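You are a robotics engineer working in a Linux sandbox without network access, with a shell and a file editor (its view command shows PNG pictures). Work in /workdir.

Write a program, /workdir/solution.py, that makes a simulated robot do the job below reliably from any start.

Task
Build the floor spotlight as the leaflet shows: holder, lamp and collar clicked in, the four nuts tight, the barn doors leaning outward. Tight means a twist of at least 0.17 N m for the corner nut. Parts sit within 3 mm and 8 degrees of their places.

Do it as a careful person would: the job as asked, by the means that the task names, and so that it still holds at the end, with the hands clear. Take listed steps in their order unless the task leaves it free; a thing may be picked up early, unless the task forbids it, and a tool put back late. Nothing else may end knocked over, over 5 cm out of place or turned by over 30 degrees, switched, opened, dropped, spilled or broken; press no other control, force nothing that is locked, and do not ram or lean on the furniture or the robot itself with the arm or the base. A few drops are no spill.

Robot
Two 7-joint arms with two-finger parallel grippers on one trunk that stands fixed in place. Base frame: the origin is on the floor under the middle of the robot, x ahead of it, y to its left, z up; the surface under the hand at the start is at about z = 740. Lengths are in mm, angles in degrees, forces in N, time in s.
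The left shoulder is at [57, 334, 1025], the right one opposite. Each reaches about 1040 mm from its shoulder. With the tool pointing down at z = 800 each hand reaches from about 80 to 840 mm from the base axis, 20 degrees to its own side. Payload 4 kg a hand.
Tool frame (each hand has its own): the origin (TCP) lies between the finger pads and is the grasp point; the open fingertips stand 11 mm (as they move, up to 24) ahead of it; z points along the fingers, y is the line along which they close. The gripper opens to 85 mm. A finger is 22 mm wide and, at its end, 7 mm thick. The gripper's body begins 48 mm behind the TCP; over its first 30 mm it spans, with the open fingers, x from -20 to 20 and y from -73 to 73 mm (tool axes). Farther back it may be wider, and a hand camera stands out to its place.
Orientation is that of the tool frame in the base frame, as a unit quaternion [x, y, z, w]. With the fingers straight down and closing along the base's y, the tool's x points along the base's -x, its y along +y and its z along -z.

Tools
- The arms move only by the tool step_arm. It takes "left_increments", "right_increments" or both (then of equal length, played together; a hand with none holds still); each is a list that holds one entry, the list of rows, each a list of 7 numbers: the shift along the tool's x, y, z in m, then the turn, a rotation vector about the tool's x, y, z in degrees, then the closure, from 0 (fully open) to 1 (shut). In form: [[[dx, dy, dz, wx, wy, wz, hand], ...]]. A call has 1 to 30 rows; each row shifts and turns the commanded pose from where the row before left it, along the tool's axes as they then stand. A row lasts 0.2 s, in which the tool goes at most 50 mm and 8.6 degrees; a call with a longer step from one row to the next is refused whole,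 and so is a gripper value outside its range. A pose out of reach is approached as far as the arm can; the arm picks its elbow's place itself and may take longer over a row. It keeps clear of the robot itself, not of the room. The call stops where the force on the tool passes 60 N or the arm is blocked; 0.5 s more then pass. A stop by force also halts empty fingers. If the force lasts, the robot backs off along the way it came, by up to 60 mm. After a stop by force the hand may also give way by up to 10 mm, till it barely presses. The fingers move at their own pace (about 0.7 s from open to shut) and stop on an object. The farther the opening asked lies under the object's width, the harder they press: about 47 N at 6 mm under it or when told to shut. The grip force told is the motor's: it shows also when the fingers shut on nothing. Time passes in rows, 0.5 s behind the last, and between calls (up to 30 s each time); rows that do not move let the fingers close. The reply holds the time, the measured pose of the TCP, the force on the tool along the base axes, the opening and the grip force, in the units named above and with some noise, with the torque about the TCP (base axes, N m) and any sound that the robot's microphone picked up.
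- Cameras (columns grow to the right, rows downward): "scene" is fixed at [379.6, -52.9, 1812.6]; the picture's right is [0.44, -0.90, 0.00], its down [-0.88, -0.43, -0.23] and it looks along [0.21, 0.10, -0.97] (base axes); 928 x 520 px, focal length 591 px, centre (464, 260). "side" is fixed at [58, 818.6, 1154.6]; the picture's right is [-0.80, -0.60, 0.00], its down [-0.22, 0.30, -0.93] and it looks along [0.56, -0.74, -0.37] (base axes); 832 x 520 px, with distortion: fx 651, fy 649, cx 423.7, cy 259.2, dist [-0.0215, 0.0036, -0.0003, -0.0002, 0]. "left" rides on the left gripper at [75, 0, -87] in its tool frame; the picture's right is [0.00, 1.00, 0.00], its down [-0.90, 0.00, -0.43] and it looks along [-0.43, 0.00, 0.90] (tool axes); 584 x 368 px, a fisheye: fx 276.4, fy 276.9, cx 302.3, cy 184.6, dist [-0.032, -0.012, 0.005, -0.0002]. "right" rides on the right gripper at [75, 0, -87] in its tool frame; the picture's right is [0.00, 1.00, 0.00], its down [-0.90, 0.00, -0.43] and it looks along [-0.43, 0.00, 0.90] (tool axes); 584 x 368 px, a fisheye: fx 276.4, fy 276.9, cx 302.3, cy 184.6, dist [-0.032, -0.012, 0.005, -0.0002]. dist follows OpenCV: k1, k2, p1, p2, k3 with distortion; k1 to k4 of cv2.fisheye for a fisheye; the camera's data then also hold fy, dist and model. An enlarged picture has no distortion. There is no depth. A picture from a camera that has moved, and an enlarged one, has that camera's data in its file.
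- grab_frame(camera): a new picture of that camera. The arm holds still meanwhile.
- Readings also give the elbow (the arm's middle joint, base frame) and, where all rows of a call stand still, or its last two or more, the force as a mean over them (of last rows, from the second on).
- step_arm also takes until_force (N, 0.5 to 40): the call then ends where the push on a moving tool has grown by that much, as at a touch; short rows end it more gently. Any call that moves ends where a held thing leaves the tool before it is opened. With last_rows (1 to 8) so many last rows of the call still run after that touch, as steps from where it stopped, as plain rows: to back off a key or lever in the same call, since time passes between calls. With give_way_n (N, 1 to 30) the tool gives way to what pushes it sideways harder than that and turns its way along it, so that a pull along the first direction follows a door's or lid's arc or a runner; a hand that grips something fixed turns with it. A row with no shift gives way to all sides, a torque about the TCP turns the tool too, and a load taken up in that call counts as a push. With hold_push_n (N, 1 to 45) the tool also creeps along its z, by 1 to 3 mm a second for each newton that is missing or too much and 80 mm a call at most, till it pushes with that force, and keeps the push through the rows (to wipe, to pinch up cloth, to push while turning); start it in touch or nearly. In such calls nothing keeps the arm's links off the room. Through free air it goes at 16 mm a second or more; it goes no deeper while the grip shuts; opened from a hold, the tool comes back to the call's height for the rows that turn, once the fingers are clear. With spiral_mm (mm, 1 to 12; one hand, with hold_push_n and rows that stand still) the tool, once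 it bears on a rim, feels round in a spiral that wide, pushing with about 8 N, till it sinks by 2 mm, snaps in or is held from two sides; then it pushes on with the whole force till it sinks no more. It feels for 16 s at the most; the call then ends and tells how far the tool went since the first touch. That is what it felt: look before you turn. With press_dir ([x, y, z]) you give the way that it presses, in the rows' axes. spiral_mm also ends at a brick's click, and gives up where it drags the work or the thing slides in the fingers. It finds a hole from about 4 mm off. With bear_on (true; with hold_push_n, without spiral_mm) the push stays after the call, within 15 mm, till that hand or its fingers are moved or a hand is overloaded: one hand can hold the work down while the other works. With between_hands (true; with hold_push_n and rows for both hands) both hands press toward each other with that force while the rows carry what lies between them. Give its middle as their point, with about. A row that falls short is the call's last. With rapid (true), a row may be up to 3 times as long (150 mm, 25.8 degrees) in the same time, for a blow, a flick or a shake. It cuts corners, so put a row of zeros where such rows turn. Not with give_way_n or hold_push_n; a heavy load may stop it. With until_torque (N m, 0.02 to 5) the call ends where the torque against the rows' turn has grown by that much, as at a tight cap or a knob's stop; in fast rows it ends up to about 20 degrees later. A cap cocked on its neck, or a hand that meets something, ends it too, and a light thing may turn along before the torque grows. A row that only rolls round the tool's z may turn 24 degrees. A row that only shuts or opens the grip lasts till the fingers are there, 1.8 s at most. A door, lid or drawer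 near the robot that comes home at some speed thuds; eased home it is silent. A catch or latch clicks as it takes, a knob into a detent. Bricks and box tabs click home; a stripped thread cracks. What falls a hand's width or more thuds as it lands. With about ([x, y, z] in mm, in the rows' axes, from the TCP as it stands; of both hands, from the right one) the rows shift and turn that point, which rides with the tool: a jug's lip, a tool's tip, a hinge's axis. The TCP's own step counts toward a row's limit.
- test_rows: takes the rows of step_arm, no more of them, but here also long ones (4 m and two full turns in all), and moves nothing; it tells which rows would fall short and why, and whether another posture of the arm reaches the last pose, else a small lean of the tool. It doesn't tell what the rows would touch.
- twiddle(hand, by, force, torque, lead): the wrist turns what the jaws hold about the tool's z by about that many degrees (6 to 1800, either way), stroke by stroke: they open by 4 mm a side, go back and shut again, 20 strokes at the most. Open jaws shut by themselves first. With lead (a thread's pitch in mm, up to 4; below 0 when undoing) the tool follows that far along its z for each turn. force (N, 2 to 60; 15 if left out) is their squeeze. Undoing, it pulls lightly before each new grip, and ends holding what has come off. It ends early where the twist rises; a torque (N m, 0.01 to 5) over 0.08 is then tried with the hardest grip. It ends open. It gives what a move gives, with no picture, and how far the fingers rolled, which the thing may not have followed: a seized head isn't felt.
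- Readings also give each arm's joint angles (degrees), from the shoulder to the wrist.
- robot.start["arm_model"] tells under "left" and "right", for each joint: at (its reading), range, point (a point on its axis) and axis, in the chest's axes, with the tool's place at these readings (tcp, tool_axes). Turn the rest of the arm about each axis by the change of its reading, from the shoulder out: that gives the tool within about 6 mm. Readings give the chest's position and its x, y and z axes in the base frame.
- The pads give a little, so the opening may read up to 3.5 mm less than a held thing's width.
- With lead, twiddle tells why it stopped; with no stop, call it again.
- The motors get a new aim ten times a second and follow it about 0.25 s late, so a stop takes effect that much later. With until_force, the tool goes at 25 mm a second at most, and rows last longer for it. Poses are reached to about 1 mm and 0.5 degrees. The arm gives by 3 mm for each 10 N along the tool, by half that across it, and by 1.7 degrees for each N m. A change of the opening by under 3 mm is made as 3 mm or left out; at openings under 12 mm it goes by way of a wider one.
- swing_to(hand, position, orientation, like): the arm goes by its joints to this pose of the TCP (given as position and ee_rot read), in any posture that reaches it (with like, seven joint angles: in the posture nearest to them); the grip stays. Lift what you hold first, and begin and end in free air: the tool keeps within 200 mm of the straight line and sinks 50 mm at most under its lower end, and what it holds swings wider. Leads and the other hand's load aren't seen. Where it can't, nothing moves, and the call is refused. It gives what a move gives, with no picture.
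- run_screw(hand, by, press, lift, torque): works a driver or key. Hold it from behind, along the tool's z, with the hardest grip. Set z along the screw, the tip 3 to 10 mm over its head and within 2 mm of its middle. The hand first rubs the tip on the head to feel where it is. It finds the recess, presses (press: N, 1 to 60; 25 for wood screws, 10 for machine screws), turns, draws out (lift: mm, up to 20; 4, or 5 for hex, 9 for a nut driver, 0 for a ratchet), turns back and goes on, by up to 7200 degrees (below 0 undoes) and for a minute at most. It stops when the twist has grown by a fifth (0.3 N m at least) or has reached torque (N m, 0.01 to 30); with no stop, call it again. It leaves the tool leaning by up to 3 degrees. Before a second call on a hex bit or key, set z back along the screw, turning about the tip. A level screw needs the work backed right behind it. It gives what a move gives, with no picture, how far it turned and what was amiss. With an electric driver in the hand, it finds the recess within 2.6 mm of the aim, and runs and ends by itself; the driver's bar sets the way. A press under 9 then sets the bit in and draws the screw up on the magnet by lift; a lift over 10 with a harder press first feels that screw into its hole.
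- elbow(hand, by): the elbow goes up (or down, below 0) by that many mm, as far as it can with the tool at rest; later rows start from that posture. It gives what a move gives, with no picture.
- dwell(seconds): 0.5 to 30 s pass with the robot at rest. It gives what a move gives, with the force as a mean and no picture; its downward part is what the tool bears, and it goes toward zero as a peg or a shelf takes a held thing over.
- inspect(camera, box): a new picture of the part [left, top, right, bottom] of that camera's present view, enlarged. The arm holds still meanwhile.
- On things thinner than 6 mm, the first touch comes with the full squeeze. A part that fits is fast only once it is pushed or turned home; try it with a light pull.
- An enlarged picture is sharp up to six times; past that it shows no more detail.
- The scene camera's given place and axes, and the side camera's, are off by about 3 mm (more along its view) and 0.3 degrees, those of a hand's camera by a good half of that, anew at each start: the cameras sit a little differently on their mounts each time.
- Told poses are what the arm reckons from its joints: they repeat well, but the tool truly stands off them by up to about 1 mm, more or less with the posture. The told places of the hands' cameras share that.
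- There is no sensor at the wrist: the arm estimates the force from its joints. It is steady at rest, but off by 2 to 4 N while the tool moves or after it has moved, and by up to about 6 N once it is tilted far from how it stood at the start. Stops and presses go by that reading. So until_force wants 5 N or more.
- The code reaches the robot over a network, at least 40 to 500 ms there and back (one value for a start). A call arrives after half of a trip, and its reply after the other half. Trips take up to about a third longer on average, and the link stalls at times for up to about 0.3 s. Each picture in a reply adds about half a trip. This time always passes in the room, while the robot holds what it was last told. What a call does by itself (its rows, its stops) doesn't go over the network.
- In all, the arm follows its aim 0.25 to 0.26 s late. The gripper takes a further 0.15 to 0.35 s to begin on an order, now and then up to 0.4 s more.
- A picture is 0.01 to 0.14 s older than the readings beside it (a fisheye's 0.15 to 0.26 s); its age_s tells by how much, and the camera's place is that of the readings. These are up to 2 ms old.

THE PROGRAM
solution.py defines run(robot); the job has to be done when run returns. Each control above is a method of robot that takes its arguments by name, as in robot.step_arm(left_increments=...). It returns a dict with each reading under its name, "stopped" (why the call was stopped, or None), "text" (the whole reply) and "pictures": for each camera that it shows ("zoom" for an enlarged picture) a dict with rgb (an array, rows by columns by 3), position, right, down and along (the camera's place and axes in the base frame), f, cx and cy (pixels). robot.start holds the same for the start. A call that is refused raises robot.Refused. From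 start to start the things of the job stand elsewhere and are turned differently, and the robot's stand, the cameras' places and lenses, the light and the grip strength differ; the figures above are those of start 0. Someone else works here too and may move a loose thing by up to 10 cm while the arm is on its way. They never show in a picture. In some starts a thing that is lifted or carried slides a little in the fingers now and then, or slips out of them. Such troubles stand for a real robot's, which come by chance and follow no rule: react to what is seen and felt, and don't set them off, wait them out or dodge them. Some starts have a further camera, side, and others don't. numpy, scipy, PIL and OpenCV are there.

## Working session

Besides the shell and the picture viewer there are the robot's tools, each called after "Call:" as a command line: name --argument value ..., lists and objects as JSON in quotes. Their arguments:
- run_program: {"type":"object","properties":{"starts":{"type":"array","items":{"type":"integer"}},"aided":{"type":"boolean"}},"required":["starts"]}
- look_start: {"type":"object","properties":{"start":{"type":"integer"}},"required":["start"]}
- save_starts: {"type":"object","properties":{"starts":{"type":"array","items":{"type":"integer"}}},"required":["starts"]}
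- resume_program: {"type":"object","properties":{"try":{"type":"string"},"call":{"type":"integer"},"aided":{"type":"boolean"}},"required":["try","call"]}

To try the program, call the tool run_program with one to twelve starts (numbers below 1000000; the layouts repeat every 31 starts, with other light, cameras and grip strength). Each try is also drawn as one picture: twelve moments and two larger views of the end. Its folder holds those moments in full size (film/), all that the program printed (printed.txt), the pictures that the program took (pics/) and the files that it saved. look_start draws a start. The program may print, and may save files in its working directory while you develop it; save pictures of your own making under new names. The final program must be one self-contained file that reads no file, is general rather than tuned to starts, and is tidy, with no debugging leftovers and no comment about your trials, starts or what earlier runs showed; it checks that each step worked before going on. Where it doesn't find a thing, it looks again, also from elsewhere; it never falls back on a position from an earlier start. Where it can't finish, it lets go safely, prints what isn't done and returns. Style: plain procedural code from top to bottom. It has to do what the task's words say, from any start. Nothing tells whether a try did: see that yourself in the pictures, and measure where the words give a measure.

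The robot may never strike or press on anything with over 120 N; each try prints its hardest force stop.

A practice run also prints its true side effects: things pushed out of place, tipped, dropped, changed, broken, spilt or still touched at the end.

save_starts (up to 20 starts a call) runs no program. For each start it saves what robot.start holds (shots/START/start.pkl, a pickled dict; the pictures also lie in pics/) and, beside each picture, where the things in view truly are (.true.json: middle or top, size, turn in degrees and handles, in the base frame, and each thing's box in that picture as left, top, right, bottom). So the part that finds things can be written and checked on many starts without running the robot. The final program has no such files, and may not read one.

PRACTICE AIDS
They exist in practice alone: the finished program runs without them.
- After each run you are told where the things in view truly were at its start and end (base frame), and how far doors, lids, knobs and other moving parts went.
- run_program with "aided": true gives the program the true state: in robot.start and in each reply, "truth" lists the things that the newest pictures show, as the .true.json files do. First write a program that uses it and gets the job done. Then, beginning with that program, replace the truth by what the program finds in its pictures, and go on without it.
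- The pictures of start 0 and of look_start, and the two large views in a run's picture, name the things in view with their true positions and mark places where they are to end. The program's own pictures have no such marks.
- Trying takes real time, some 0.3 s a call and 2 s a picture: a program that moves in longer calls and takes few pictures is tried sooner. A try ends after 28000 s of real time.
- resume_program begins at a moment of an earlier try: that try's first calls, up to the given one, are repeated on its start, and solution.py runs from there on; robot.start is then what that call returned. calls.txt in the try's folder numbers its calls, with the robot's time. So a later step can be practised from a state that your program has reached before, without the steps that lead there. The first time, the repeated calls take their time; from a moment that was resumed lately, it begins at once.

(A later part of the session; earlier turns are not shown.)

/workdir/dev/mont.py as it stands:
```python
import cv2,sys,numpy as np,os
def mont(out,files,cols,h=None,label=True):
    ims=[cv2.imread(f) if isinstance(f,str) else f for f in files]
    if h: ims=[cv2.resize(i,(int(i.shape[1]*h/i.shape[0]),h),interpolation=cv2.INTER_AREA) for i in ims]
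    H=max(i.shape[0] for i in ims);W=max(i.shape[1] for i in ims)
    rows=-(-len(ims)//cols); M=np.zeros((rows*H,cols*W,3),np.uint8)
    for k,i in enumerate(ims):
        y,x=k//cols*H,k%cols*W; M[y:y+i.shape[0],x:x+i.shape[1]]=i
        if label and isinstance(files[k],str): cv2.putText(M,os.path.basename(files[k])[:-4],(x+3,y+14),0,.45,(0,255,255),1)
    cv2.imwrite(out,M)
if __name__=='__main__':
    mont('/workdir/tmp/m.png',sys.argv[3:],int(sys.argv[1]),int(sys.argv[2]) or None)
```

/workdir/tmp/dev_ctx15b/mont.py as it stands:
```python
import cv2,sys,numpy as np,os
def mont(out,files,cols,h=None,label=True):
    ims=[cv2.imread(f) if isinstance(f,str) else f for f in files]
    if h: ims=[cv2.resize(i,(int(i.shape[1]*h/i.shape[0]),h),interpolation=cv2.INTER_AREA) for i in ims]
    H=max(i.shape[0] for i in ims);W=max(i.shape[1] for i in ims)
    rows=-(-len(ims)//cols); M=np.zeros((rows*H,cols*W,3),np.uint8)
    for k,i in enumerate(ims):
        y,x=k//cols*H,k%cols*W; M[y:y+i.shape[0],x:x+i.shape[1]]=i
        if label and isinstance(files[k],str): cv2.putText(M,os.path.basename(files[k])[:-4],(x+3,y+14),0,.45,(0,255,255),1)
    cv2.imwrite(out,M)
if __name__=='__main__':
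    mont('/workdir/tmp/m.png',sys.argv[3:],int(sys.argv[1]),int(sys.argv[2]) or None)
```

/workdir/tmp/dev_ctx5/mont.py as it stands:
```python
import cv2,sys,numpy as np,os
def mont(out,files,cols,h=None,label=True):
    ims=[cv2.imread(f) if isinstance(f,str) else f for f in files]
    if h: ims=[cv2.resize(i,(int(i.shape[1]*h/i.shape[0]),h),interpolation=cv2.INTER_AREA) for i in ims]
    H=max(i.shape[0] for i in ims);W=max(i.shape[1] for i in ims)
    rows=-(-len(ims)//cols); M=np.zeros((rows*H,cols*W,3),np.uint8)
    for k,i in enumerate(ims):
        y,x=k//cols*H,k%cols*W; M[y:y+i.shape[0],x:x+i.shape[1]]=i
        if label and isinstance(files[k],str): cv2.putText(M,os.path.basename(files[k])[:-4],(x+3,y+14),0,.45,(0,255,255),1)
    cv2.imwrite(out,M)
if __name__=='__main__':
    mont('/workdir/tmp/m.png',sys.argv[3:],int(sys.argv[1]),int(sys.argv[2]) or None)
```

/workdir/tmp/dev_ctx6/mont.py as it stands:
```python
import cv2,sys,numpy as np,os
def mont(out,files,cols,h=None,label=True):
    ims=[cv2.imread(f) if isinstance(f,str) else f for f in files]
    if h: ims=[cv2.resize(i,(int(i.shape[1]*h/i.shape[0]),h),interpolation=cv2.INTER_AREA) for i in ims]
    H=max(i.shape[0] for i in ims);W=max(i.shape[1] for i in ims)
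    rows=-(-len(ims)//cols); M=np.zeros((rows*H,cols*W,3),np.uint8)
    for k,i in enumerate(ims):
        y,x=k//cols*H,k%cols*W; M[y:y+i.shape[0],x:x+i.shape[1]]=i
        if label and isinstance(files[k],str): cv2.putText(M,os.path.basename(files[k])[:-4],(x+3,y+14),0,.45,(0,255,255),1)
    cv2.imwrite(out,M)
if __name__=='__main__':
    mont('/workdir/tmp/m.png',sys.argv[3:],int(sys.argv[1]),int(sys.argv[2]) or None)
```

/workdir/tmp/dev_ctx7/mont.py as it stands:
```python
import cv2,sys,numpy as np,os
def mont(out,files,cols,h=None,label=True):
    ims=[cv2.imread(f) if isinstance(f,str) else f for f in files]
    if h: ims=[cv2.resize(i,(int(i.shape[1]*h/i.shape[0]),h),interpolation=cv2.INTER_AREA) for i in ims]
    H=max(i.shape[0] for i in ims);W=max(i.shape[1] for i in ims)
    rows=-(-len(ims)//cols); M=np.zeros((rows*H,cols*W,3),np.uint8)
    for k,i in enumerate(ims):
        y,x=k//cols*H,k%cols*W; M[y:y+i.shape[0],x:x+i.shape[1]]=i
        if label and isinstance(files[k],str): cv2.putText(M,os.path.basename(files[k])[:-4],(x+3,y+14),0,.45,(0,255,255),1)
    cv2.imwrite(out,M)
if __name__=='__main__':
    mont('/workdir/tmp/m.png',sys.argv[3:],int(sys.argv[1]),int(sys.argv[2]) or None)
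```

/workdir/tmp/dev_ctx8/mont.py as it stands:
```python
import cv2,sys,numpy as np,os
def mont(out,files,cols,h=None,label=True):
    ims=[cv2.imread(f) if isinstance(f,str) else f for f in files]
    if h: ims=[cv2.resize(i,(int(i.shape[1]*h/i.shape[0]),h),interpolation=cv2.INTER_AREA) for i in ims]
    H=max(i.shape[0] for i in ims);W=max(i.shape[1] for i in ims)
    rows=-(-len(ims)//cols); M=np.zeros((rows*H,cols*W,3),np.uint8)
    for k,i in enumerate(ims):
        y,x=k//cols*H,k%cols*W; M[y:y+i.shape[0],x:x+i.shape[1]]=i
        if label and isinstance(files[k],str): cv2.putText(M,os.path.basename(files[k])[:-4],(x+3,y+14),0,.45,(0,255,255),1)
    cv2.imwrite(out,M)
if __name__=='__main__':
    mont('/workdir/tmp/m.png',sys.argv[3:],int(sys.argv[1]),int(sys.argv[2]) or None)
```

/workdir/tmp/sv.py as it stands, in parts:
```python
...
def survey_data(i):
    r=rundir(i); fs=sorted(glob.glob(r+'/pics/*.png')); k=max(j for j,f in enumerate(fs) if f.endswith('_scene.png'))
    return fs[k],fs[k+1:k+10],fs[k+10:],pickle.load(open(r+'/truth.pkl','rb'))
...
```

Call:
run_program --starts '[358,359,360,361,362,363,364,365,366,367,368,369]'

```text
start 358: the program ran to its end; ended at 3229 s after 1801 calls; force stops 0; side effects: none; picture: runs/053_start358/film.png
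truly, at the start (base frame, mm): spotlight chassis middle [629.0, 180.0, 806.0], turned -78.0 degrees; reflector middle [621.0, 463.0, 755.0], turned 85.0 degrees; spill ring middle [619.0, 601.0, 750.0], turned -119.0 degrees; louvred panel middle [451.0, 297.0, 786.0], turned -77.0 degrees; plain panel middle [492.0, 307.0, 786.0], turned -77.0 degrees; louvred panel middle [533.0, 316.0, 786.0], turned -77.0 degrees; plain panel middle [574.0, 326.0, 786.0], turned -77.0 degrees; lens mount middle [667.0, -13.0, 753.0], turned 9.0 degrees; stepped lens middle [524.0, -62.0, 749.0], turned -96.0 degrees; amber filter middle [803.0, -159.0, 752.0], turned -22.0 degrees; barn door leaf middle [386.0, 313.0, 746.0], turned 25.0 degrees; barn door leaf middle [363.0, 533.0, 744.0], turned -113.0 degrees; barn door leaf middle [469.0, 424.0, 774.0], turned 103.0 degrees; barn door leaf middle [774.0, 505.0, 744.0], turned -151.0 degrees; lamp holder middle [739.0, 326.0, 752.0], turned -137.0 degrees; lamp capsule middle [744.0, 223.0, 747.0], turned 142.0 degrees
truly, at the end (base frame, mm): spotlight chassis middle [628.0, 180.0, 806.0], turned -78.0 degrees; reflector middle [628.0, 180.0, 789.0], turned 24.0 degrees; spill ring middle [628.0, 180.0, 808.0], turned -158.0 degrees; louvred panel middle [584.0, 170.0, 814.0], turned -78.0 degrees; plain panel middle [619.0, 224.0, 814.0], turned 12.0 degrees; louvred panel middle [672.0, 190.0, 814.0], turned -78.0 degrees; plain panel middle [638.0, 136.0, 814.0], turned -168.0 degrees; lens mount middle [629.0, 180.0, 861.0], turned 103.0 degrees; stepped lens middle [629.0, 181.0, 870.0], turned -83.0 degrees; amber filter middle [628.0, 180.0, 892.0], turned -77.0 degrees; barn door leaf middle [673.0, 191.0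, 901.0], turned -77.0 degrees; barn door leaf middle [618.0, 225.0, 901.0], turned 13.0 degrees; barn door leaf middle [584.0, 170.0, 901.0], turned 103.0 degrees; barn door leaf middle [640.0, 136.0, 901.0], turned -167.0 degrees; lamp holder middle [628.0, 180.0, 786.0], turned -109.0 degrees; lamp capsule middle [628.0, 180.0, 809.0], turned 48.0 degrees
ring: the part has slipped out
ring: the ring is not where it was
plain panel: the part has slipped out
plain panel: the plain panel is not where it was
plain panel: the plain panel could not be gripped
leaf: the leaf sits badly in the hand
leaf: the part has slipped out
leaf: the leaf is not where it was
The spotlight is built.

start 359: the program ran to its end; ended at 2747 s after 1839 calls; force stops 0; side effects: none; picture: runs/053_start359/film.png
truly, at the start (base frame, mm): spotlight chassis middle [645.0, -25.0, 806.0], turned -102.0 degrees; reflector middle [788.0, 243.0, 755.0], turned 8.0 degrees; spill ring middle [966.0, 157.0, 750.0], turned -122.0 degrees; louvred panel middle [553.0, 159.0, 786.0], turned -95.0 degrees; plain panel middle [595.0, 155.0, 786.0], turned -95.0 degrees; louvred panel middle [636.0, 152.0, 786.0], turned -95.0 degrees; plain panel middle [678.0, 148.0, 786.0], turned -95.0 degrees; lens mount middle [731.0, -211.0, 755.0], turned 87.0 degrees; stepped lens middle [491.0, -56.0, 749.0], turned 86.0 degrees; amber filter middle [462.0, -389.0, 752.0], turned 171.0 degrees; barn door leaf middle [492.0, 126.0, 744.0], turned -172.0 degrees; barn door leaf middle [739.0, 409.0, 744.0], turned 66.0 degrees; barn door leaf middle [533.0, 373.0, 744.0], turned -35.0 degrees; barn door leaf middle [813.0, -10.0, 744.0], turned -77.0 degrees; lamp holder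 middle [896.0, 284.0, 752.0], turned 86.0 degrees; lamp capsule middle [462.0, 55.0, 747.0], turned 179.0 degrees
truly, at the end (base frame, mm): spotlight chassis middle [645.0, -25.0, 806.0], turned -102.0 degrees; reflector middle [645.0, -25.0, 789.0], turned -34.0 degrees; spill ring middle [645.0, -25.0, 808.0], turned -118.0 degrees; louvred panel middle [688.0, -34.0, 814.0], turned -102.0 degrees; plain panel middle [635.0, -69.0, 814.0], turned 168.0 degrees; louvred panel middle [601.0, -15.0, 814.0], turned -102.0 degrees; plain panel middle [653.0, 19.0, 814.0], turned -12.0 degrees; lens mount middle [645.0, -25.0, 861.0], turned 167.0 degrees; stepped lens middle [645.0, -25.0, 870.0], turned -154.0 degrees; amber filter middle [645.0, -24.0, 892.0], turned -103.0 degrees; barn door leaf middle [600.0, -14.0, 901.0], turned 77.0 degrees; barn door leaf middle [655.0, 20.0, 901.0], turned -13.0 degrees; barn door leaf middle [689.0, -34.0, 901.0], turned -103.0 degrees; barn door leaf middle [634.0, -69.0, 901.0], turned 167.0 degrees; lamp holder middle [645.0, -25.0, 786.0], turned 73.0 degrees; lamp capsule middle [645.0, -25.0, 809.0], turned -137.0 degrees
nut: the nut will not go in
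leaf: the leaf could not be gripped
leaf: the leaf is not where it was
leaf: the leaf is not where it was
leaf: the leaf will not go in
The spotlight is built.

start 360: the program ran to its end; ended at 2875 s after 1525 calls; force stops 0; side effects: none; picture: runs/053_start360/film.png
truly, at the start (base frame, mm): spotlight chassis middle [685.0, -76.0, 806.0], turned -91.0 degrees; reflector middle [737.0, 227.0, 755.0], turned -65.0 degrees; spill ring middle [628.0, 299.0, 750.0], turned 6.0 degrees; louvred panel middle [579.0, 117.0, 786.0], turned -91.0 degrees; plain panel middle [621.0, 116.0, 786.0], turned -91.0 degrees; louvred panel middle [663.0, 116.0, 786.0], turned -91.0 degrees; plain panel middle [705.0, 115.0, 786.0], turned -91.0 degrees; lens mount middle [701.0, -273.0, 754.0], turned 105.0 degrees; stepped lens middle [537.0, -191.0, 749.0], turned -112.0 degrees; amber filter middle [548.0, -455.0, 752.0], turned -118.0 degrees; barn door leaf middle [829.0, 201.0, 744.0], turned -124.0 degrees; barn door leaf middle [555.0, 7.0, 744.0], turned -20.0 degrees; barn door leaf middle [752.0, 317.0, 744.0], turned 28.0 degrees; barn door leaf middle [517.0, 162.0, 746.0], turned 121.0 degrees; lamp holder middle [813.0, -8.0, 752.0], turned 16.0 degrees; lamp capsule middle [940.0, 175.0, 747.0], turned -39.0 degrees
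truly, at the end (base frame, mm): spotlight chassis middle [685.0, -76.0, 806.0], turned -91.0 degrees; reflector middle [686.0, -76.0, 789.0], turned -80.0 degrees; spill ring middle [687.0, -76.0, 808.0], turned -71.0 degrees; louvred panel middle [730.0, -77.0, 814.0], turned -91.0 degrees; plain panel middle [685.0, -30.0, 814.0], turned 179.0 degrees; louvred panel middle [640.0, -75.0, 814.0], turned -91.0 degrees; plain panel middle [685.0, -121.0, 814.0], turned -1.0 degrees; lens mount middle [686.0, -75.0, 861.0], turned -91.0 degrees; stepped lens middle [686.0, -75.0, 870.0], turned -81.0 degrees; amber filter middle [686.0, -75.0, 892.0], turned -90.0 degrees; barn door leaf middle [686.0, -121.0, 901.0], turned 180.0 degrees; barn door leaf middle [687.0, -29.0, 901.0], turned 0.0 degrees; barn door leaf middle [732.0, -76.0, 901.0], turned -90.0 degrees; barn door leaf middle [640.0, -74.0, 901.0], turned 90.0 degrees; lamp holder middle [685.0, -76.0, 786.0], turned -15.0 degrees; lamp capsule middle [685.0, -76.0, 809.0], turned 61.0 degrees
The spotlight is built.

start 361: the program ran to its end; ended at 3257 s after 1738 calls; force stops 0; side effects: none; picture: runs/053_start361/film.png
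truly, at the start (base frame, mm): spotlight chassis middle [615.0, -92.0, 806.0], turned 152.0 degrees; reflector middle [844.0, 291.0, 755.0], turned 70.0 degrees; spill ring middle [632.0, 408.0, 750.0], turned -25.0 degrees; louvred panel middle [468.0, 122.0, 786.0], turned -98.0 degrees; plain panel middle [510.0, 116.0, 786.0], turned -98.0 degrees; louvred panel middle [551.0, 110.0, 786.0], turned -98.0 degrees; plain panel middle [593.0, 104.0, 786.0], turned -98.0 degrees; lens mount middle [532.0, -302.0, 753.0], turned 162.0 degrees; stepped lens middle [412.0, -68.0, 749.0], turned 120.0 degrees; amber filter middle [383.0, -165.0, 752.0], turned 78.0 degrees; barn door leaf middle [530.0, 355.0, 744.0], turned 25.0 degrees; barn door leaf middle [457.0, 18.0, 744.0], turned -39.0 degrees; barn door leaf middle [670.0, 88.0, 749.0], turned 105.0 degrees; barn door leaf middle [603.0, 179.0, 745.0], turned 156.0 degrees; lamp holder middle [679.0, 313.0, 752.0], turned -19.0 degrees; lamp capsule middle [776.0, 108.0, 747.0], turned -14.0 degrees
truly, at the end (base frame, mm): spotlight chassis middle [615.0, -92.0, 806.0], turned 152.0 degrees; reflector middle [615.0, -92.0, 789.0], turned 45.0 degrees; spill ring middle [616.0, -92.0, 808.0], turned -55.0 degrees; louvred panel middle [636.0, -52.0, 814.0], turned 152.0 degrees; plain panel middle [655.0, -113.0, 814.0], turned -118.0 degrees; louvred panel middle [594.0, -132.0, 814.0], turned 152.0 degrees; plain panel middle [576.0, -71.0, 814.0], turned -118.0 degrees; lens mount middle [615.0, -91.0, 861.0], turned -118.0 degrees; stepped lens middle [616.0, -92.0, 870.0], turned 62.0 degrees; amber filter middle [616.0, -91.0, 892.0], turned 152.0 degrees; barn door leaf middle [656.0, -113.0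, 901.0], turned -118.0 degrees; barn door leaf middle [636.0, -50.0, 901.0], turned -28.0 degrees; barn door leaf middle [594.0, -132.0, 901.0], turned 152.0 degrees; barn door leaf middle [575.0, -70.0, 901.0], turned 62.0 degrees; lamp holder middle [615.0, -92.0, 786.0], turned -33.0 degrees; lamp capsule middle [615.0, -92.0, 809.0], turned -86.0 degrees
plain panel: the plain panel has slipped
plain panel: the plain panel is not where it was
nut: the nut is not where it was
nut: the part has slipped out
nut: the nut is not where it was
collar: the collar will not go in
leaf: the part has slipped out
leaf: the leaf is not where it was
The spotlight is built.

start 362: the program ran to its end; ended at 2379 s after 1535 calls; force stops 0; side effects: none; picture: runs/053_start362/film.png
truly, at the start (base frame, mm): spotlight chassis middle [698.0, -89.0, 806.0], turned 179.0 degrees; reflector middle [634.0, 402.0, 755.0], turned -145.0 degrees; spill ring middle [672.0, 219.0, 750.0], turned 92.0 degrees; louvred panel middle [501.0, 95.0, 786.0], turned -92.0 degrees; plain panel middle [542.0, 93.0, 786.0], turned -92.0 degrees; louvred panel middle [584.0, 91.0, 786.0], turned -92.0 degrees; plain panel middle [626.0, 89.0, 786.0], turned -92.0 degrees; lens mount middle [724.0, -313.0, 753.0], turned 71.0 degrees; stepped lens middle [435.0, -280.0, 749.0], turned -25.0 degrees; amber filter middle [552.0, -125.0, 752.0], turned -171.0 degrees; barn door leaf middle [444.0, 119.0, 744.0], turned -8.0 degrees; barn door leaf middle [780.0, 130.0, 751.0], turned -155.0 degrees; barn door leaf middle [515.0, -16.0, 744.0], turned 81.0 degrees; barn door leaf middle [525.0, 336.0, 744.0], turned 81.0 degrees; lamp holder middle [877.0, 308.0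, 752.0], turned 71.0 degrees; lamp capsule middle [817.0, 222.0, 747.0], turned -153.0 degrees
truly, at the end (base frame, mm): spotlight chassis middle [698.0, -89.0, 806.0], turned 179.0 degrees; reflector middle [698.0, -89.0, 789.0], turned -115.0 degrees; spill ring middle [698.0, -88.0, 808.0], turned 106.0 degrees; louvred panel middle [699.0, -44.0, 814.0], turned 179.0 degrees; plain panel middle [653.0, -88.0, 814.0], turned -91.0 degrees; louvred panel middle [696.0, -133.0, 814.0], turned 179.0 degrees; plain panel middle [742.0, -90.0, 814.0], turned -91.0 degrees; lens mount middle [698.0, -88.0, 861.0], turned -2.0 degrees; stepped lens middle [698.0, -88.0, 870.0], turned 92.0 degrees; amber filter middle [699.0, -88.0, 892.0], turned 178.0 degrees; barn door leaf middle [700.0, -42.0, 901.0], turned -2.0 degrees; barn door leaf middle [652.0, -86.0, 901.0], turned 88.0 degrees; barn door leaf middle [696.0, -134.0, 901.0], turned 178.0 degrees; barn door leaf middle [744.0, -89.0, 901.0], turned -92.0 degrees; lamp holder middle [698.0, -89.0, 786.0], turned 72.0 degrees; lamp capsule middle [698.0, -89.0, 809.0], turned -174.0 degrees
collar: the collar will not go in
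The spotlight is built.

start 363: the program ran to its end; ended at 2627 s after 1603 calls; force stops 0; side effects: none; picture: runs/053_start363/film.png
truly, at the start (base frame, mm): spotlight chassis middle [663.0, -74.0, 806.0], turned -103.0 degrees; reflector middle [494.0, 180.0, 755.0], turned -56.0 degrees; spill ring middle [832.0, 268.0, 750.0], turned 87.0 degrees; louvred panel middle [576.0, 147.0, 786.0], turned -105.0 degrees; plain panel middle [616.0, 136.0, 786.0], turned -105.0 degrees; louvred panel middle [657.0, 125.0, 786.0], turned -105.0 degrees; plain panel middle [698.0, 115.0, 786.0], turned -105.0 degrees; lens mount middle [668.0, -267.0, 755.0], turned 128.0 degrees; stepped lens middle [472.0, -253.0, 749.0], turned -111.0 degrees; amber filter middle [787.0, -114.0, 752.0], turned 9.0 degrees; barn door leaf middle [777.0, 188.0, 744.0], turned -166.0 degrees; barn door leaf middle [710.0, 383.0, 744.0], turned 78.0 degrees; barn door leaf middle [817.0, 35.0, 744.0], turned 174.0 degrees; barn door leaf middle [641.0, 210.0, 751.0], turned 53.0 degrees; lamp holder middle [468.0, -37.0, 752.0], turned 175.0 degrees; lamp capsule middle [489.0, 7.0, 747.0], turned -137.0 degrees
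truly, at the end (base frame, mm): spotlight chassis middle [663.0, -74.0, 806.0], turned -103.0 degrees; reflector middle [663.0, -74.0, 789.0], turned 21.0 degrees; spill ring middle [664.0, -74.0, 808.0], turned 72.0 degrees; louvred panel middle [706.0, -83.0, 814.0], turned -103.0 degrees; plain panel middle [672.0, -30.0, 814.0], turned 167.0 degrees; louvred panel middle [619.0, -64.0, 814.0], turned -103.0 degrees; plain panel middle [652.0, -118.0, 814.0], turned -13.0 degrees; lens mount middle [663.0, -74.0, 861.0], turned 167.0 degrees; stepped lens middle [663.0, -74.0, 870.0], turned -19.0 degrees; amber filter middle [664.0, -74.0, 892.0], turned -102.0 degrees; barn door leaf middle [673.0, -29.0, 901.0], turned -12.0 degrees; barn door leaf middle [708.0, -84.0, 901.0], turned -102.0 degrees; barn door leaf middle [618.0, -64.0, 901.0], turned 78.0 degrees; barn door leaf middle [652.0, -119.0, 901.0], turned 168.0 degrees; lamp holder middle [663.0, -74.0, 786.0], turned -154.0 degrees; lamp capsule middle [663.0, -74.0, 809.0], turned -23.0 degrees
nut: the nut is not where it was
The spotlight is built.

start 364: the program ran to its end; ended at 3415 s after 1897 calls; force stops 0; side effects: sp door1 on the floor; picture: runs/053_start364/film.png
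truly, at the start (base frame, mm): spotlight chassis middle [564.0, -5.0, 806.0], turned 58.0 degrees; reflector middle [865.0, 213.0, 755.0], turned 111.0 degrees; spill ring middle [549.0, 461.0, 750.0], turned -179.0 degrees; louvred panel middle [522.0, 166.0, 786.0], turned -98.0 degrees; plain panel middle [565.0, 164.0, 786.0], turned -98.0 degrees; louvred panel middle [607.0, 158.0, 786.0], turned -98.0 degrees; plain panel middle [648.0, 152.0, 786.0], turned -98.0 degrees; lens mount middle [692.0, -212.0, 754.0], turned 91.0 degrees; stepped lens middle [514.0, -465.0, 749.0], turned 65.0 degrees; amber filter middle [734.0, -99.0, 752.0], turned -168.0 degrees; barn door leaf middle [443.0, 61.0, 744.0], turned 79.0 degrees; barn door leaf middle [539.0, 234.0, 753.0], turned 161.0 degrees; barn door leaf middle [844.0, 387.0, 744.0], turned 150.0 degrees; barn door leaf middle [746.0, 86.0, 744.0], turned 91.0 degrees; lamp holder middle [454.0, 154.0, 752.0], turned 65.0 degrees; lamp capsule middle [717.0, 166.0, 748.0], turned 155.0 degrees
truly, at the end (base frame, mm): spotlight chassis middle [564.0, -5.0, 806.0], turned 58.0 degrees; reflector middle [564.0, -5.0, 789.0], turned 94.0 degrees; spill ring middle [564.0, -6.0, 808.0], turned 74.0 degrees; louvred panel middle [526.0, 19.0, 814.0], turned -122.0 degrees; plain panel middle [588.0, 33.0, 814.0], turned -32.0 degrees; louvred panel middle [603.0, -29.0, 814.0], turned -122.0 degrees; plain panel middle [540.0, -43.0, 814.0], turned -32.0 degrees; lens mount middle [564.0, -4.0, 861.0], turned 58.0 degrees; stepped lens middle [564.0, -4.0, 870.0], turned -179.0 degrees; amber filter middle [564.0, -5.0, 892.0], turned 58.0 degrees; barn door leaf middle [540.0, -43.0, 901.0], turned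 148.0 degrees; barn door leaf middle [106.0, -567.0, 4.0], turned 135.0 degrees; barn door leaf middle [603.0, -29.0, 901.0], turned -122.0 degrees; barn door leaf middle [526.0, 20.0, 901.0], turned 58.0 degrees; lamp holder middle [564.0, -5.0, 786.0], turned -56.0 degrees; lamp capsule middle [564.0, -5.0, 809.0], turned -79.0 degrees
lamp: the lamp has slipped
lamp: the lamp is not where it was
filter: the part has slipped out
filter: the filter is not where it was
leaf: the leaf has slipped
leaf: the leaf is not where it was
leaf: the leaf could not be gripped
leaf: the leaf has slipped
leaf: the leaf is not where it was
leaf: the leaf is not where it was
leaf: the leaf has slipped
leaf: the leaf is not where it was
leaf: the part has slipped out
leaf: the leaf is not where it was
leaf: the leaf could not be gripped
leaf: the leaf could not be gripped
leaf: there is no way to take a leaf to its seat
the leaf could not be fitted
Not done: leaf

start 365: the program ran to its end; ended at 3484 s after 2164 calls; force stops 0; side effects: none; picture: runs/053_start365/film.png
truly, at the start (base frame, mm): spotlight chassis middle [669.0, -45.0, 806.0], turned -100.0 degrees; reflector middle [559.0, 335.0, 755.0], turned 162.0 degrees; spill ring middle [755.0, 260.0, 750.0], turned -96.0 degrees; louvred panel middle [572.0, 130.0, 786.0], turned -99.0 degrees; plain panel middle [613.0, 124.0, 786.0], turned -99.0 degrees; louvred panel middle [655.0, 117.0, 786.0], turned -99.0 degrees; plain panel middle [696.0, 111.0, 786.0], turned -99.0 degrees; lens mount middle [687.0, -267.0, 755.0], turned -22.0 degrees; stepped lens middle [506.0, -23.0, 749.0], turned 93.0 degrees; amber filter middle [547.0, -484.0, 752.0], turned -100.0 degrees; barn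 door leaf middle [663.0, 294.0, 744.0], turned -139.0 degrees; barn door leaf middle [810.0, -44.0, 744.0], turned 16.0 degrees; barn door leaf middle [944.0, 257.0, 744.0], turned 175.0 degrees; barn door leaf middle [837.0, 366.0, 744.0], turned -72.0 degrees; lamp holder middle [735.0, 372.0, 752.0], turned -50.0 degrees; lamp capsule middle [511.0, 54.0, 747.0], turned 99.0 degrees
truly, at the end (base frame, mm): spotlight chassis middle [669.0, -45.0, 806.0], turned -100.0 degrees; reflector middle [669.0, -45.0, 789.0], turned 108.0 degrees; spill ring middle [669.0, -46.0, 808.0], turned -116.0 degrees; louvred panel middle [624.0, -38.0, 814.0], turned -100.0 degrees; plain panel middle [661.0, -89.0, 814.0], turned 170.0 degrees; louvred panel middle [713.0, -53.0, 814.0], turned -100.0 degrees; plain panel middle [676.0, -1.0, 814.0], turned -10.0 degrees; lens mount middle [669.0, -45.0, 861.0], turned 80.0 degrees; stepped lens middle [506.0, -23.0, 749.0], turned 93.0 degrees; amber filter middle [547.0, -484.0, 752.0], turned -100.0 degrees; barn door leaf middle [663.0, 294.0, 744.0], turned -139.0 degrees; barn door leaf middle [810.0, -44.0, 744.0], turned 16.0 degrees; barn door leaf middle [944.0, 257.0, 744.0], turned 175.0 degrees; barn door leaf middle [837.0, 366.0, 744.0], turned -72.0 degrees; lamp holder middle [669.0, -45.0, 786.0], turned -44.0 degrees; lamp capsule middle [669.0, -45.0, 809.0], turned -135.0 degrees
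ring: the part has slipped out
ring: the ring is not where it was
nut: the part has slipped out
nut: the nut is not where it was
nut: the part has slipped out
nut: the nut is not where it was
nut: no nut is to be seen
nut: no nut is to be seen
nut: no nut is to be seen
the nut could not be fitted
Not done: nut, lens, collar, filter, leaf, leaf, leaf, leaf

start 366: the program ran to its end; ended at 2516 s after 1648 calls; force stops 0; side effects: none; picture: runs/053_start366/film.png
truly, at the start (base frame, mm): spotlight chassis middle [583.0, -38.0, 806.0], turned -165.0 degrees; reflector middle [647.0, 354.0, 755.0], turned -105.0 degrees; spill ring middle [806.0, 315.0, 750.0], turned -164.0 degrees; louvred panel middle [567.0, 145.0, 786.0], turned -96.0 degrees; plain panel middle [609.0, 141.0, 786.0], turned -96.0 degrees; louvred panel middle [651.0, 136.0, 786.0], turned -96.0 degrees; plain panel middle [692.0, 131.0, 786.0], turned -96.0 degrees; lens mount middle [745.0, -281.0, 754.0], turned -96.0 degrees; stepped lens middle [488.0, -450.0, 749.0], turned -161.0 degrees; amber filter middle [562.0, -305.0, 752.0], turned -84.0 degrees; barn door leaf middle [823.0, 40.0, 744.0], turned 10.0 degrees; barn door leaf middle [721.0, 463.0, 744.0], turned 168.0 degrees; barn door leaf middle [509.0, 180.0, 746.0], turned 55.0 degrees; barn door leaf middle [814.0, -63.0, 744.0], turned -92.0 degrees; lamp holder middle [611.0, 213.0, 752.0], turned 170.0 degrees; lamp capsule middle [851.0, 129.0, 747.0], turned -52.0 degrees
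truly, at the end (base frame, mm): spotlight chassis middle [583.0, -38.0, 806.0], turned -165.0 degrees; reflector middle [583.0, -38.0, 789.0], turned -2.0 degrees; spill ring middle [584.0, -39.0, 808.0], turned 121.0 degrees; louvred panel middle [594.0, -81.0, 814.0], turned -165.0 degrees; plain panel middle [539.0, -50.0, 814.0], turned -75.0 degrees; louvred panel middle [572.0, 5.0, 814.0], turned 15.0 degrees; plain panel middle [626.0, -27.0, 814.0], turned -75.0 degrees; lens mount middle [584.0, -37.0, 861.0], turned -165.0 degrees; stepped lens middle [584.0, -36.0, 870.0], turned -88.0 degrees; amber filter middle [583.0, -37.0, 892.0], turned -166.0 degrees; barn door leaf middle [572.0, 8.0, 901.0], turned 15.0 degrees; barn door leaf middle [596.0, -81.0, 901.0], turned -165.0 degrees; barn door leaf middle [628.0, -25.0, 901.0], turned -75.0 degrees; barn door leaf middle [539.0, -48.0, 901.0], turned 105.0 degrees; lamp holder middle [583.0, -38.0, 786.0], turned -175.0 degrees; lamp capsule middle [583.0, -38.0, 809.0], turned 50.0 degrees
reflector: the reflector is not where it was
collar: the part has slipped out
collar: the collar is not where it was
leaf: the leaf has slipped
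leaf: the leaf is not where it was
The spotlight is built.

start 367: the program ran to its end; ended at 2865 s after 1542 calls; force stops 0; side effects: none; picture: runs/053_start367/film.png
truly, at the start (base frame, mm): spotlight chassis middle [612.0, 143.0, 806.0], turned -129.0 degrees; reflector middle [689.0, 427.0, 755.0], turned 125.0 degrees; spill ring middle [834.0, 432.0, 750.0], turned -37.0 degrees; louvred panel middle [472.0, 306.0, 786.0], turned -86.0 degrees; plain panel middle [514.0, 309.0, 786.0], turned -86.0 degrees; louvred panel middle [555.0, 312.0, 786.0], turned -86.0 degrees; plain panel middle [597.0, 315.0, 786.0], turned -86.0 degrees; lens mount middle [694.0, -60.0, 755.0], turned -84.0 degrees; stepped lens middle [478.0, -38.0, 749.0], turned -93.0 degrees; amber filter middle [636.0, -334.0, 752.0], turned -40.0 degrees; barn door leaf middle [447.0, 157.0, 744.0], turned 59.0 degrees; barn door leaf middle [801.0, 535.0, 744.0], turned -30.0 degrees; barn door leaf middle [495.0, 570.0, 744.0], turned -154.0 degrees; barn door leaf middle [426.0, 210.0, 748.0], turned 5.0 degrees; lamp holder middle [749.0, 274.0, 752.0], turned -12.0 degrees; lamp capsule middle [647.0, 511.0, 747.0], turned 178.0 degrees
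truly, at the end (base frame, mm): spotlight chassis middle [612.0, 143.0, 806.0], turned -129.0 degrees; reflector middle [611.0, 144.0, 789.0], turned 100.0 degrees; spill ring middle [612.0, 144.0, 808.0], turned -77.0 degrees; louvred panel middle [647.0, 114.0, 814.0], turned 51.0 degrees; plain panel middle [583.0, 108.0, 814.0], turned -39.0 degrees; louvred panel middle [577.0, 171.0, 814.0], turned 51.0 degrees; plain panel middle [640.0, 178.0, 814.0], turned -39.0 degrees; lens mount middle [612.0, 144.0, 861.0], turned -39.0 degrees; stepped lens middle [612.0, 144.0, 870.0], turned 62.0 degrees; amber filter middle [612.0, 144.0, 892.0], turned -129.0 degrees; barn door leaf middle [577.0, 173.0, 901.0], turned 51.0 degrees; barn door leaf middle [583.0, 108.0, 901.0], turned 141.0 degrees; barn door leaf middle [648.0, 115.0, 901.0], turned -129.0 degrees; barn door leaf middle [640.0, 180.0, 901.0], turned -39.0 degrees; lamp holder middle [612.0, 143.0, 786.0], turned 129.0 degrees; lamp capsule middle [612.0, 143.0, 809.0], turned 105.0 degrees
filter: the filter will not go in
The spotlight is built.

start 368: the program ran to its end; ended at 3258 s after 1703 calls; force stops 0; side effects: none; picture: runs/053_start368/film.png
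truly, at the start (base frame, mm): spotlight chassis middle [493.0, 207.0, 806.0], turned 113.0 degrees; reflector middle [318.0, 373.0, 755.0], turned -168.0 degrees; spill ring middle [341.0, 611.0, 750.0], turned -48.0 degrees; louvred panel middle [382.0, 340.0, 786.0], turned -76.0 degrees; plain panel middle [423.0, 350.0, 786.0], turned -76.0 degrees; louvred panel middle [464.0, 360.0, 786.0], turned -76.0 degrees; plain panel middle [504.0, 369.0, 786.0], turned -76.0 degrees; lens mount middle [643.0, 35.0, 755.0], turned -77.0 degrees; stepped lens middle [733.0, -89.0, 749.0], turned 58.0 degrees; amber filter middle [571.0, -220.0, 752.0], turned 5.0 degrees; barn door leaf middle [533.0, 447.0, 744.0], turned -138.0 degrees; barn door leaf middle [669.0, 539.0, 744.0], turned -36.0 degrees; barn door leaf middle [437.0, 652.0, 744.0], turned -95.0 degrees; barn door leaf middle [484.0, 524.0, 751.0], turned -103.0 degrees; lamp holder middle [325.0, 504.0, 752.0], turned 10.0 degrees; lamp capsule middle [609.0, 287.0, 747.0], turned 153.0 degrees
truly, at the end (base frame, mm): spotlight chassis middle [493.0, 207.0, 806.0], turned 113.0 degrees; reflector middle [494.0, 207.0, 789.0], turned -130.0 degrees; spill ring middle [494.0, 207.0, 808.0], turned -116.0 degrees; louvred panel middle [534.0, 225.0, 814.0], turned -67.0 degrees; plain panel middle [476.0, 249.0, 814.0], turned 23.0 degrees; louvred panel middle [452.0, 190.0, 814.0], turned -67.0 degrees; plain panel middle [511.0, 166.0, 814.0], turned 23.0 degrees; lens mount middle [494.0, 207.0, 861.0], turned -67.0 degrees; stepped lens middle [494.0, 207.0, 870.0], turned 142.0 degrees; amber filter middle [494.0, 207.0, 892.0], turned 113.0 degrees; barn door leaf middle [477.0, 250.0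, 901.0], turned 22.0 degrees; barn door leaf middle [452.0, 190.0, 901.0], turned 112.0 degrees; barn door leaf middle [512.0, 165.0, 901.0], turned -158.0 degrees; barn door leaf middle [537.0, 224.0, 901.0], turned -68.0 degrees; lamp holder middle [493.0, 207.0, 786.0], turned -72.0 degrees; lamp capsule middle [493.0, 207.0, 809.0], turned -171.0 degrees
reflector: the reflector will not go in
lamp: the lamp is not where it was
collar: the part has slipped out
collar: the collar is not where it was
leaf: the leaf has slipped
leaf: the leaf is not where it was
The spotlight is built.

start 369: the program ran to its end; ended at 2404 s after 1563 calls; force stops 0; side effects: none; picture: runs/053_start369/film.png
truly, at the start (base frame, mm): spotlight chassis middle [608.0, 37.0, 806.0], turned -97.0 degrees; reflector middle [550.0, 373.0, 755.0], turned 178.0 degrees; spill ring middle [749.0, 254.0, 750.0], turned 168.0 degrees; louvred panel middle [444.0, 199.0, 786.0], turned -96.0 degrees; plain panel middle [485.0, 195.0, 786.0], turned -96.0 degrees; louvred panel middle [527.0, 191.0, 786.0], turned -96.0 degrees; plain panel middle [569.0, 187.0, 786.0], turned -96.0 degrees; lens mount middle [629.0, -190.0, 755.0], turned -4.0 degrees; stepped lens middle [341.0, -419.0, 749.0], turned -72.0 degrees; amber filter middle [424.0, -328.0, 752.0], turned -140.0 degrees; barn door leaf middle [746.0, 420.0, 744.0], turned -2.0 degrees; barn door leaf middle [550.0, 486.0, 744.0], turned -155.0 degrees; barn door leaf middle [661.0, 296.0, 744.0], turned -82.0 degrees; barn door leaf middle [446.0, 412.0, 744.0], turned 0.0 degrees; lamp holder middle [812.0, 341.0, 752.0], turned -168.0 degrees; lamp capsule middle [675.0, 156.0, 747.0],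 turned -124.0 degrees
truly, at the end (base frame, mm): spotlight chassis middle [608.0, 37.0, 806.0], turned -97.0 degrees; reflector middle [608.0, 38.0, 789.0], turned 8.0 degrees; spill ring middle [608.0, 37.0, 808.0], turned 68.0 degrees; louvred panel middle [652.0, 31.0, 814.0], turned -97.0 degrees; plain panel middle [602.0, -8.0, 814.0], turned -7.0 degrees; louvred panel middle [564.0, 44.0, 814.0], turned -97.0 degrees; plain panel middle [614.0, 82.0, 814.0], turned -7.0 degrees; lens mount middle [608.0, 38.0, 861.0], turned -98.0 degrees; stepped lens middle [608.0, 38.0, 870.0], turned 69.0 degrees; amber filter middle [608.0, 38.0, 892.0], turned -98.0 degrees; barn door leaf middle [601.0, -8.0, 901.0], turned 172.0 degrees; barn door leaf middle [614.0, 83.0, 901.0], turned -8.0 degrees; barn door leaf middle [562.0, 45.0, 901.0], turned 82.0 degrees; barn door leaf middle [653.0, 31.0, 901.0], turned -98.0 degrees; lamp holder middle [608.0, 37.0, 786.0], turned 93.0 degrees; lamp capsule middle [608.0, 37.0, 809.0], turned -131.0 degrees
plain panel: the plain panel has slipped
plain panel: the plain panel is not where it was
nut: the nut is not where it was
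The spotlight is built.
```

```bash
cd /workdir; cat > tmp/pv.py <<'E'
import glob,sys,os,cv2,numpy as np,json
sys.path.insert(0,'dev')
from mont import mont
r,a,b,st,cols,h=sys.argv[1],*map(int,sys.argv[2:7])
ps=sorted(glob.glob('runs/'+r+'/pics/*.png'),key=lambda p:int(os.path.basename(p).split('_')[0]))
ps=[p for p in ps if a<=int(os.path.basename(p).split('_')[0])<=b][::st]
ims=[]
for p in ps:
    i=cv2.imread(p); s=h/max(i.shape[:2]); i=cv2.resize(i,None,fx=s,fy=s,interpolation=cv2.INTER_AREA)
    cv2.putText(i,os.path.basename(p)[:-9],(3,14),0,.5,(0,255,255),1); ims.append(i)
print(len(ims)); mont('tmp/m.png',ims,cols)
E
python3 tmp/pv.py 053_start364 1520 2100 1 11 145
```

```text
69
```

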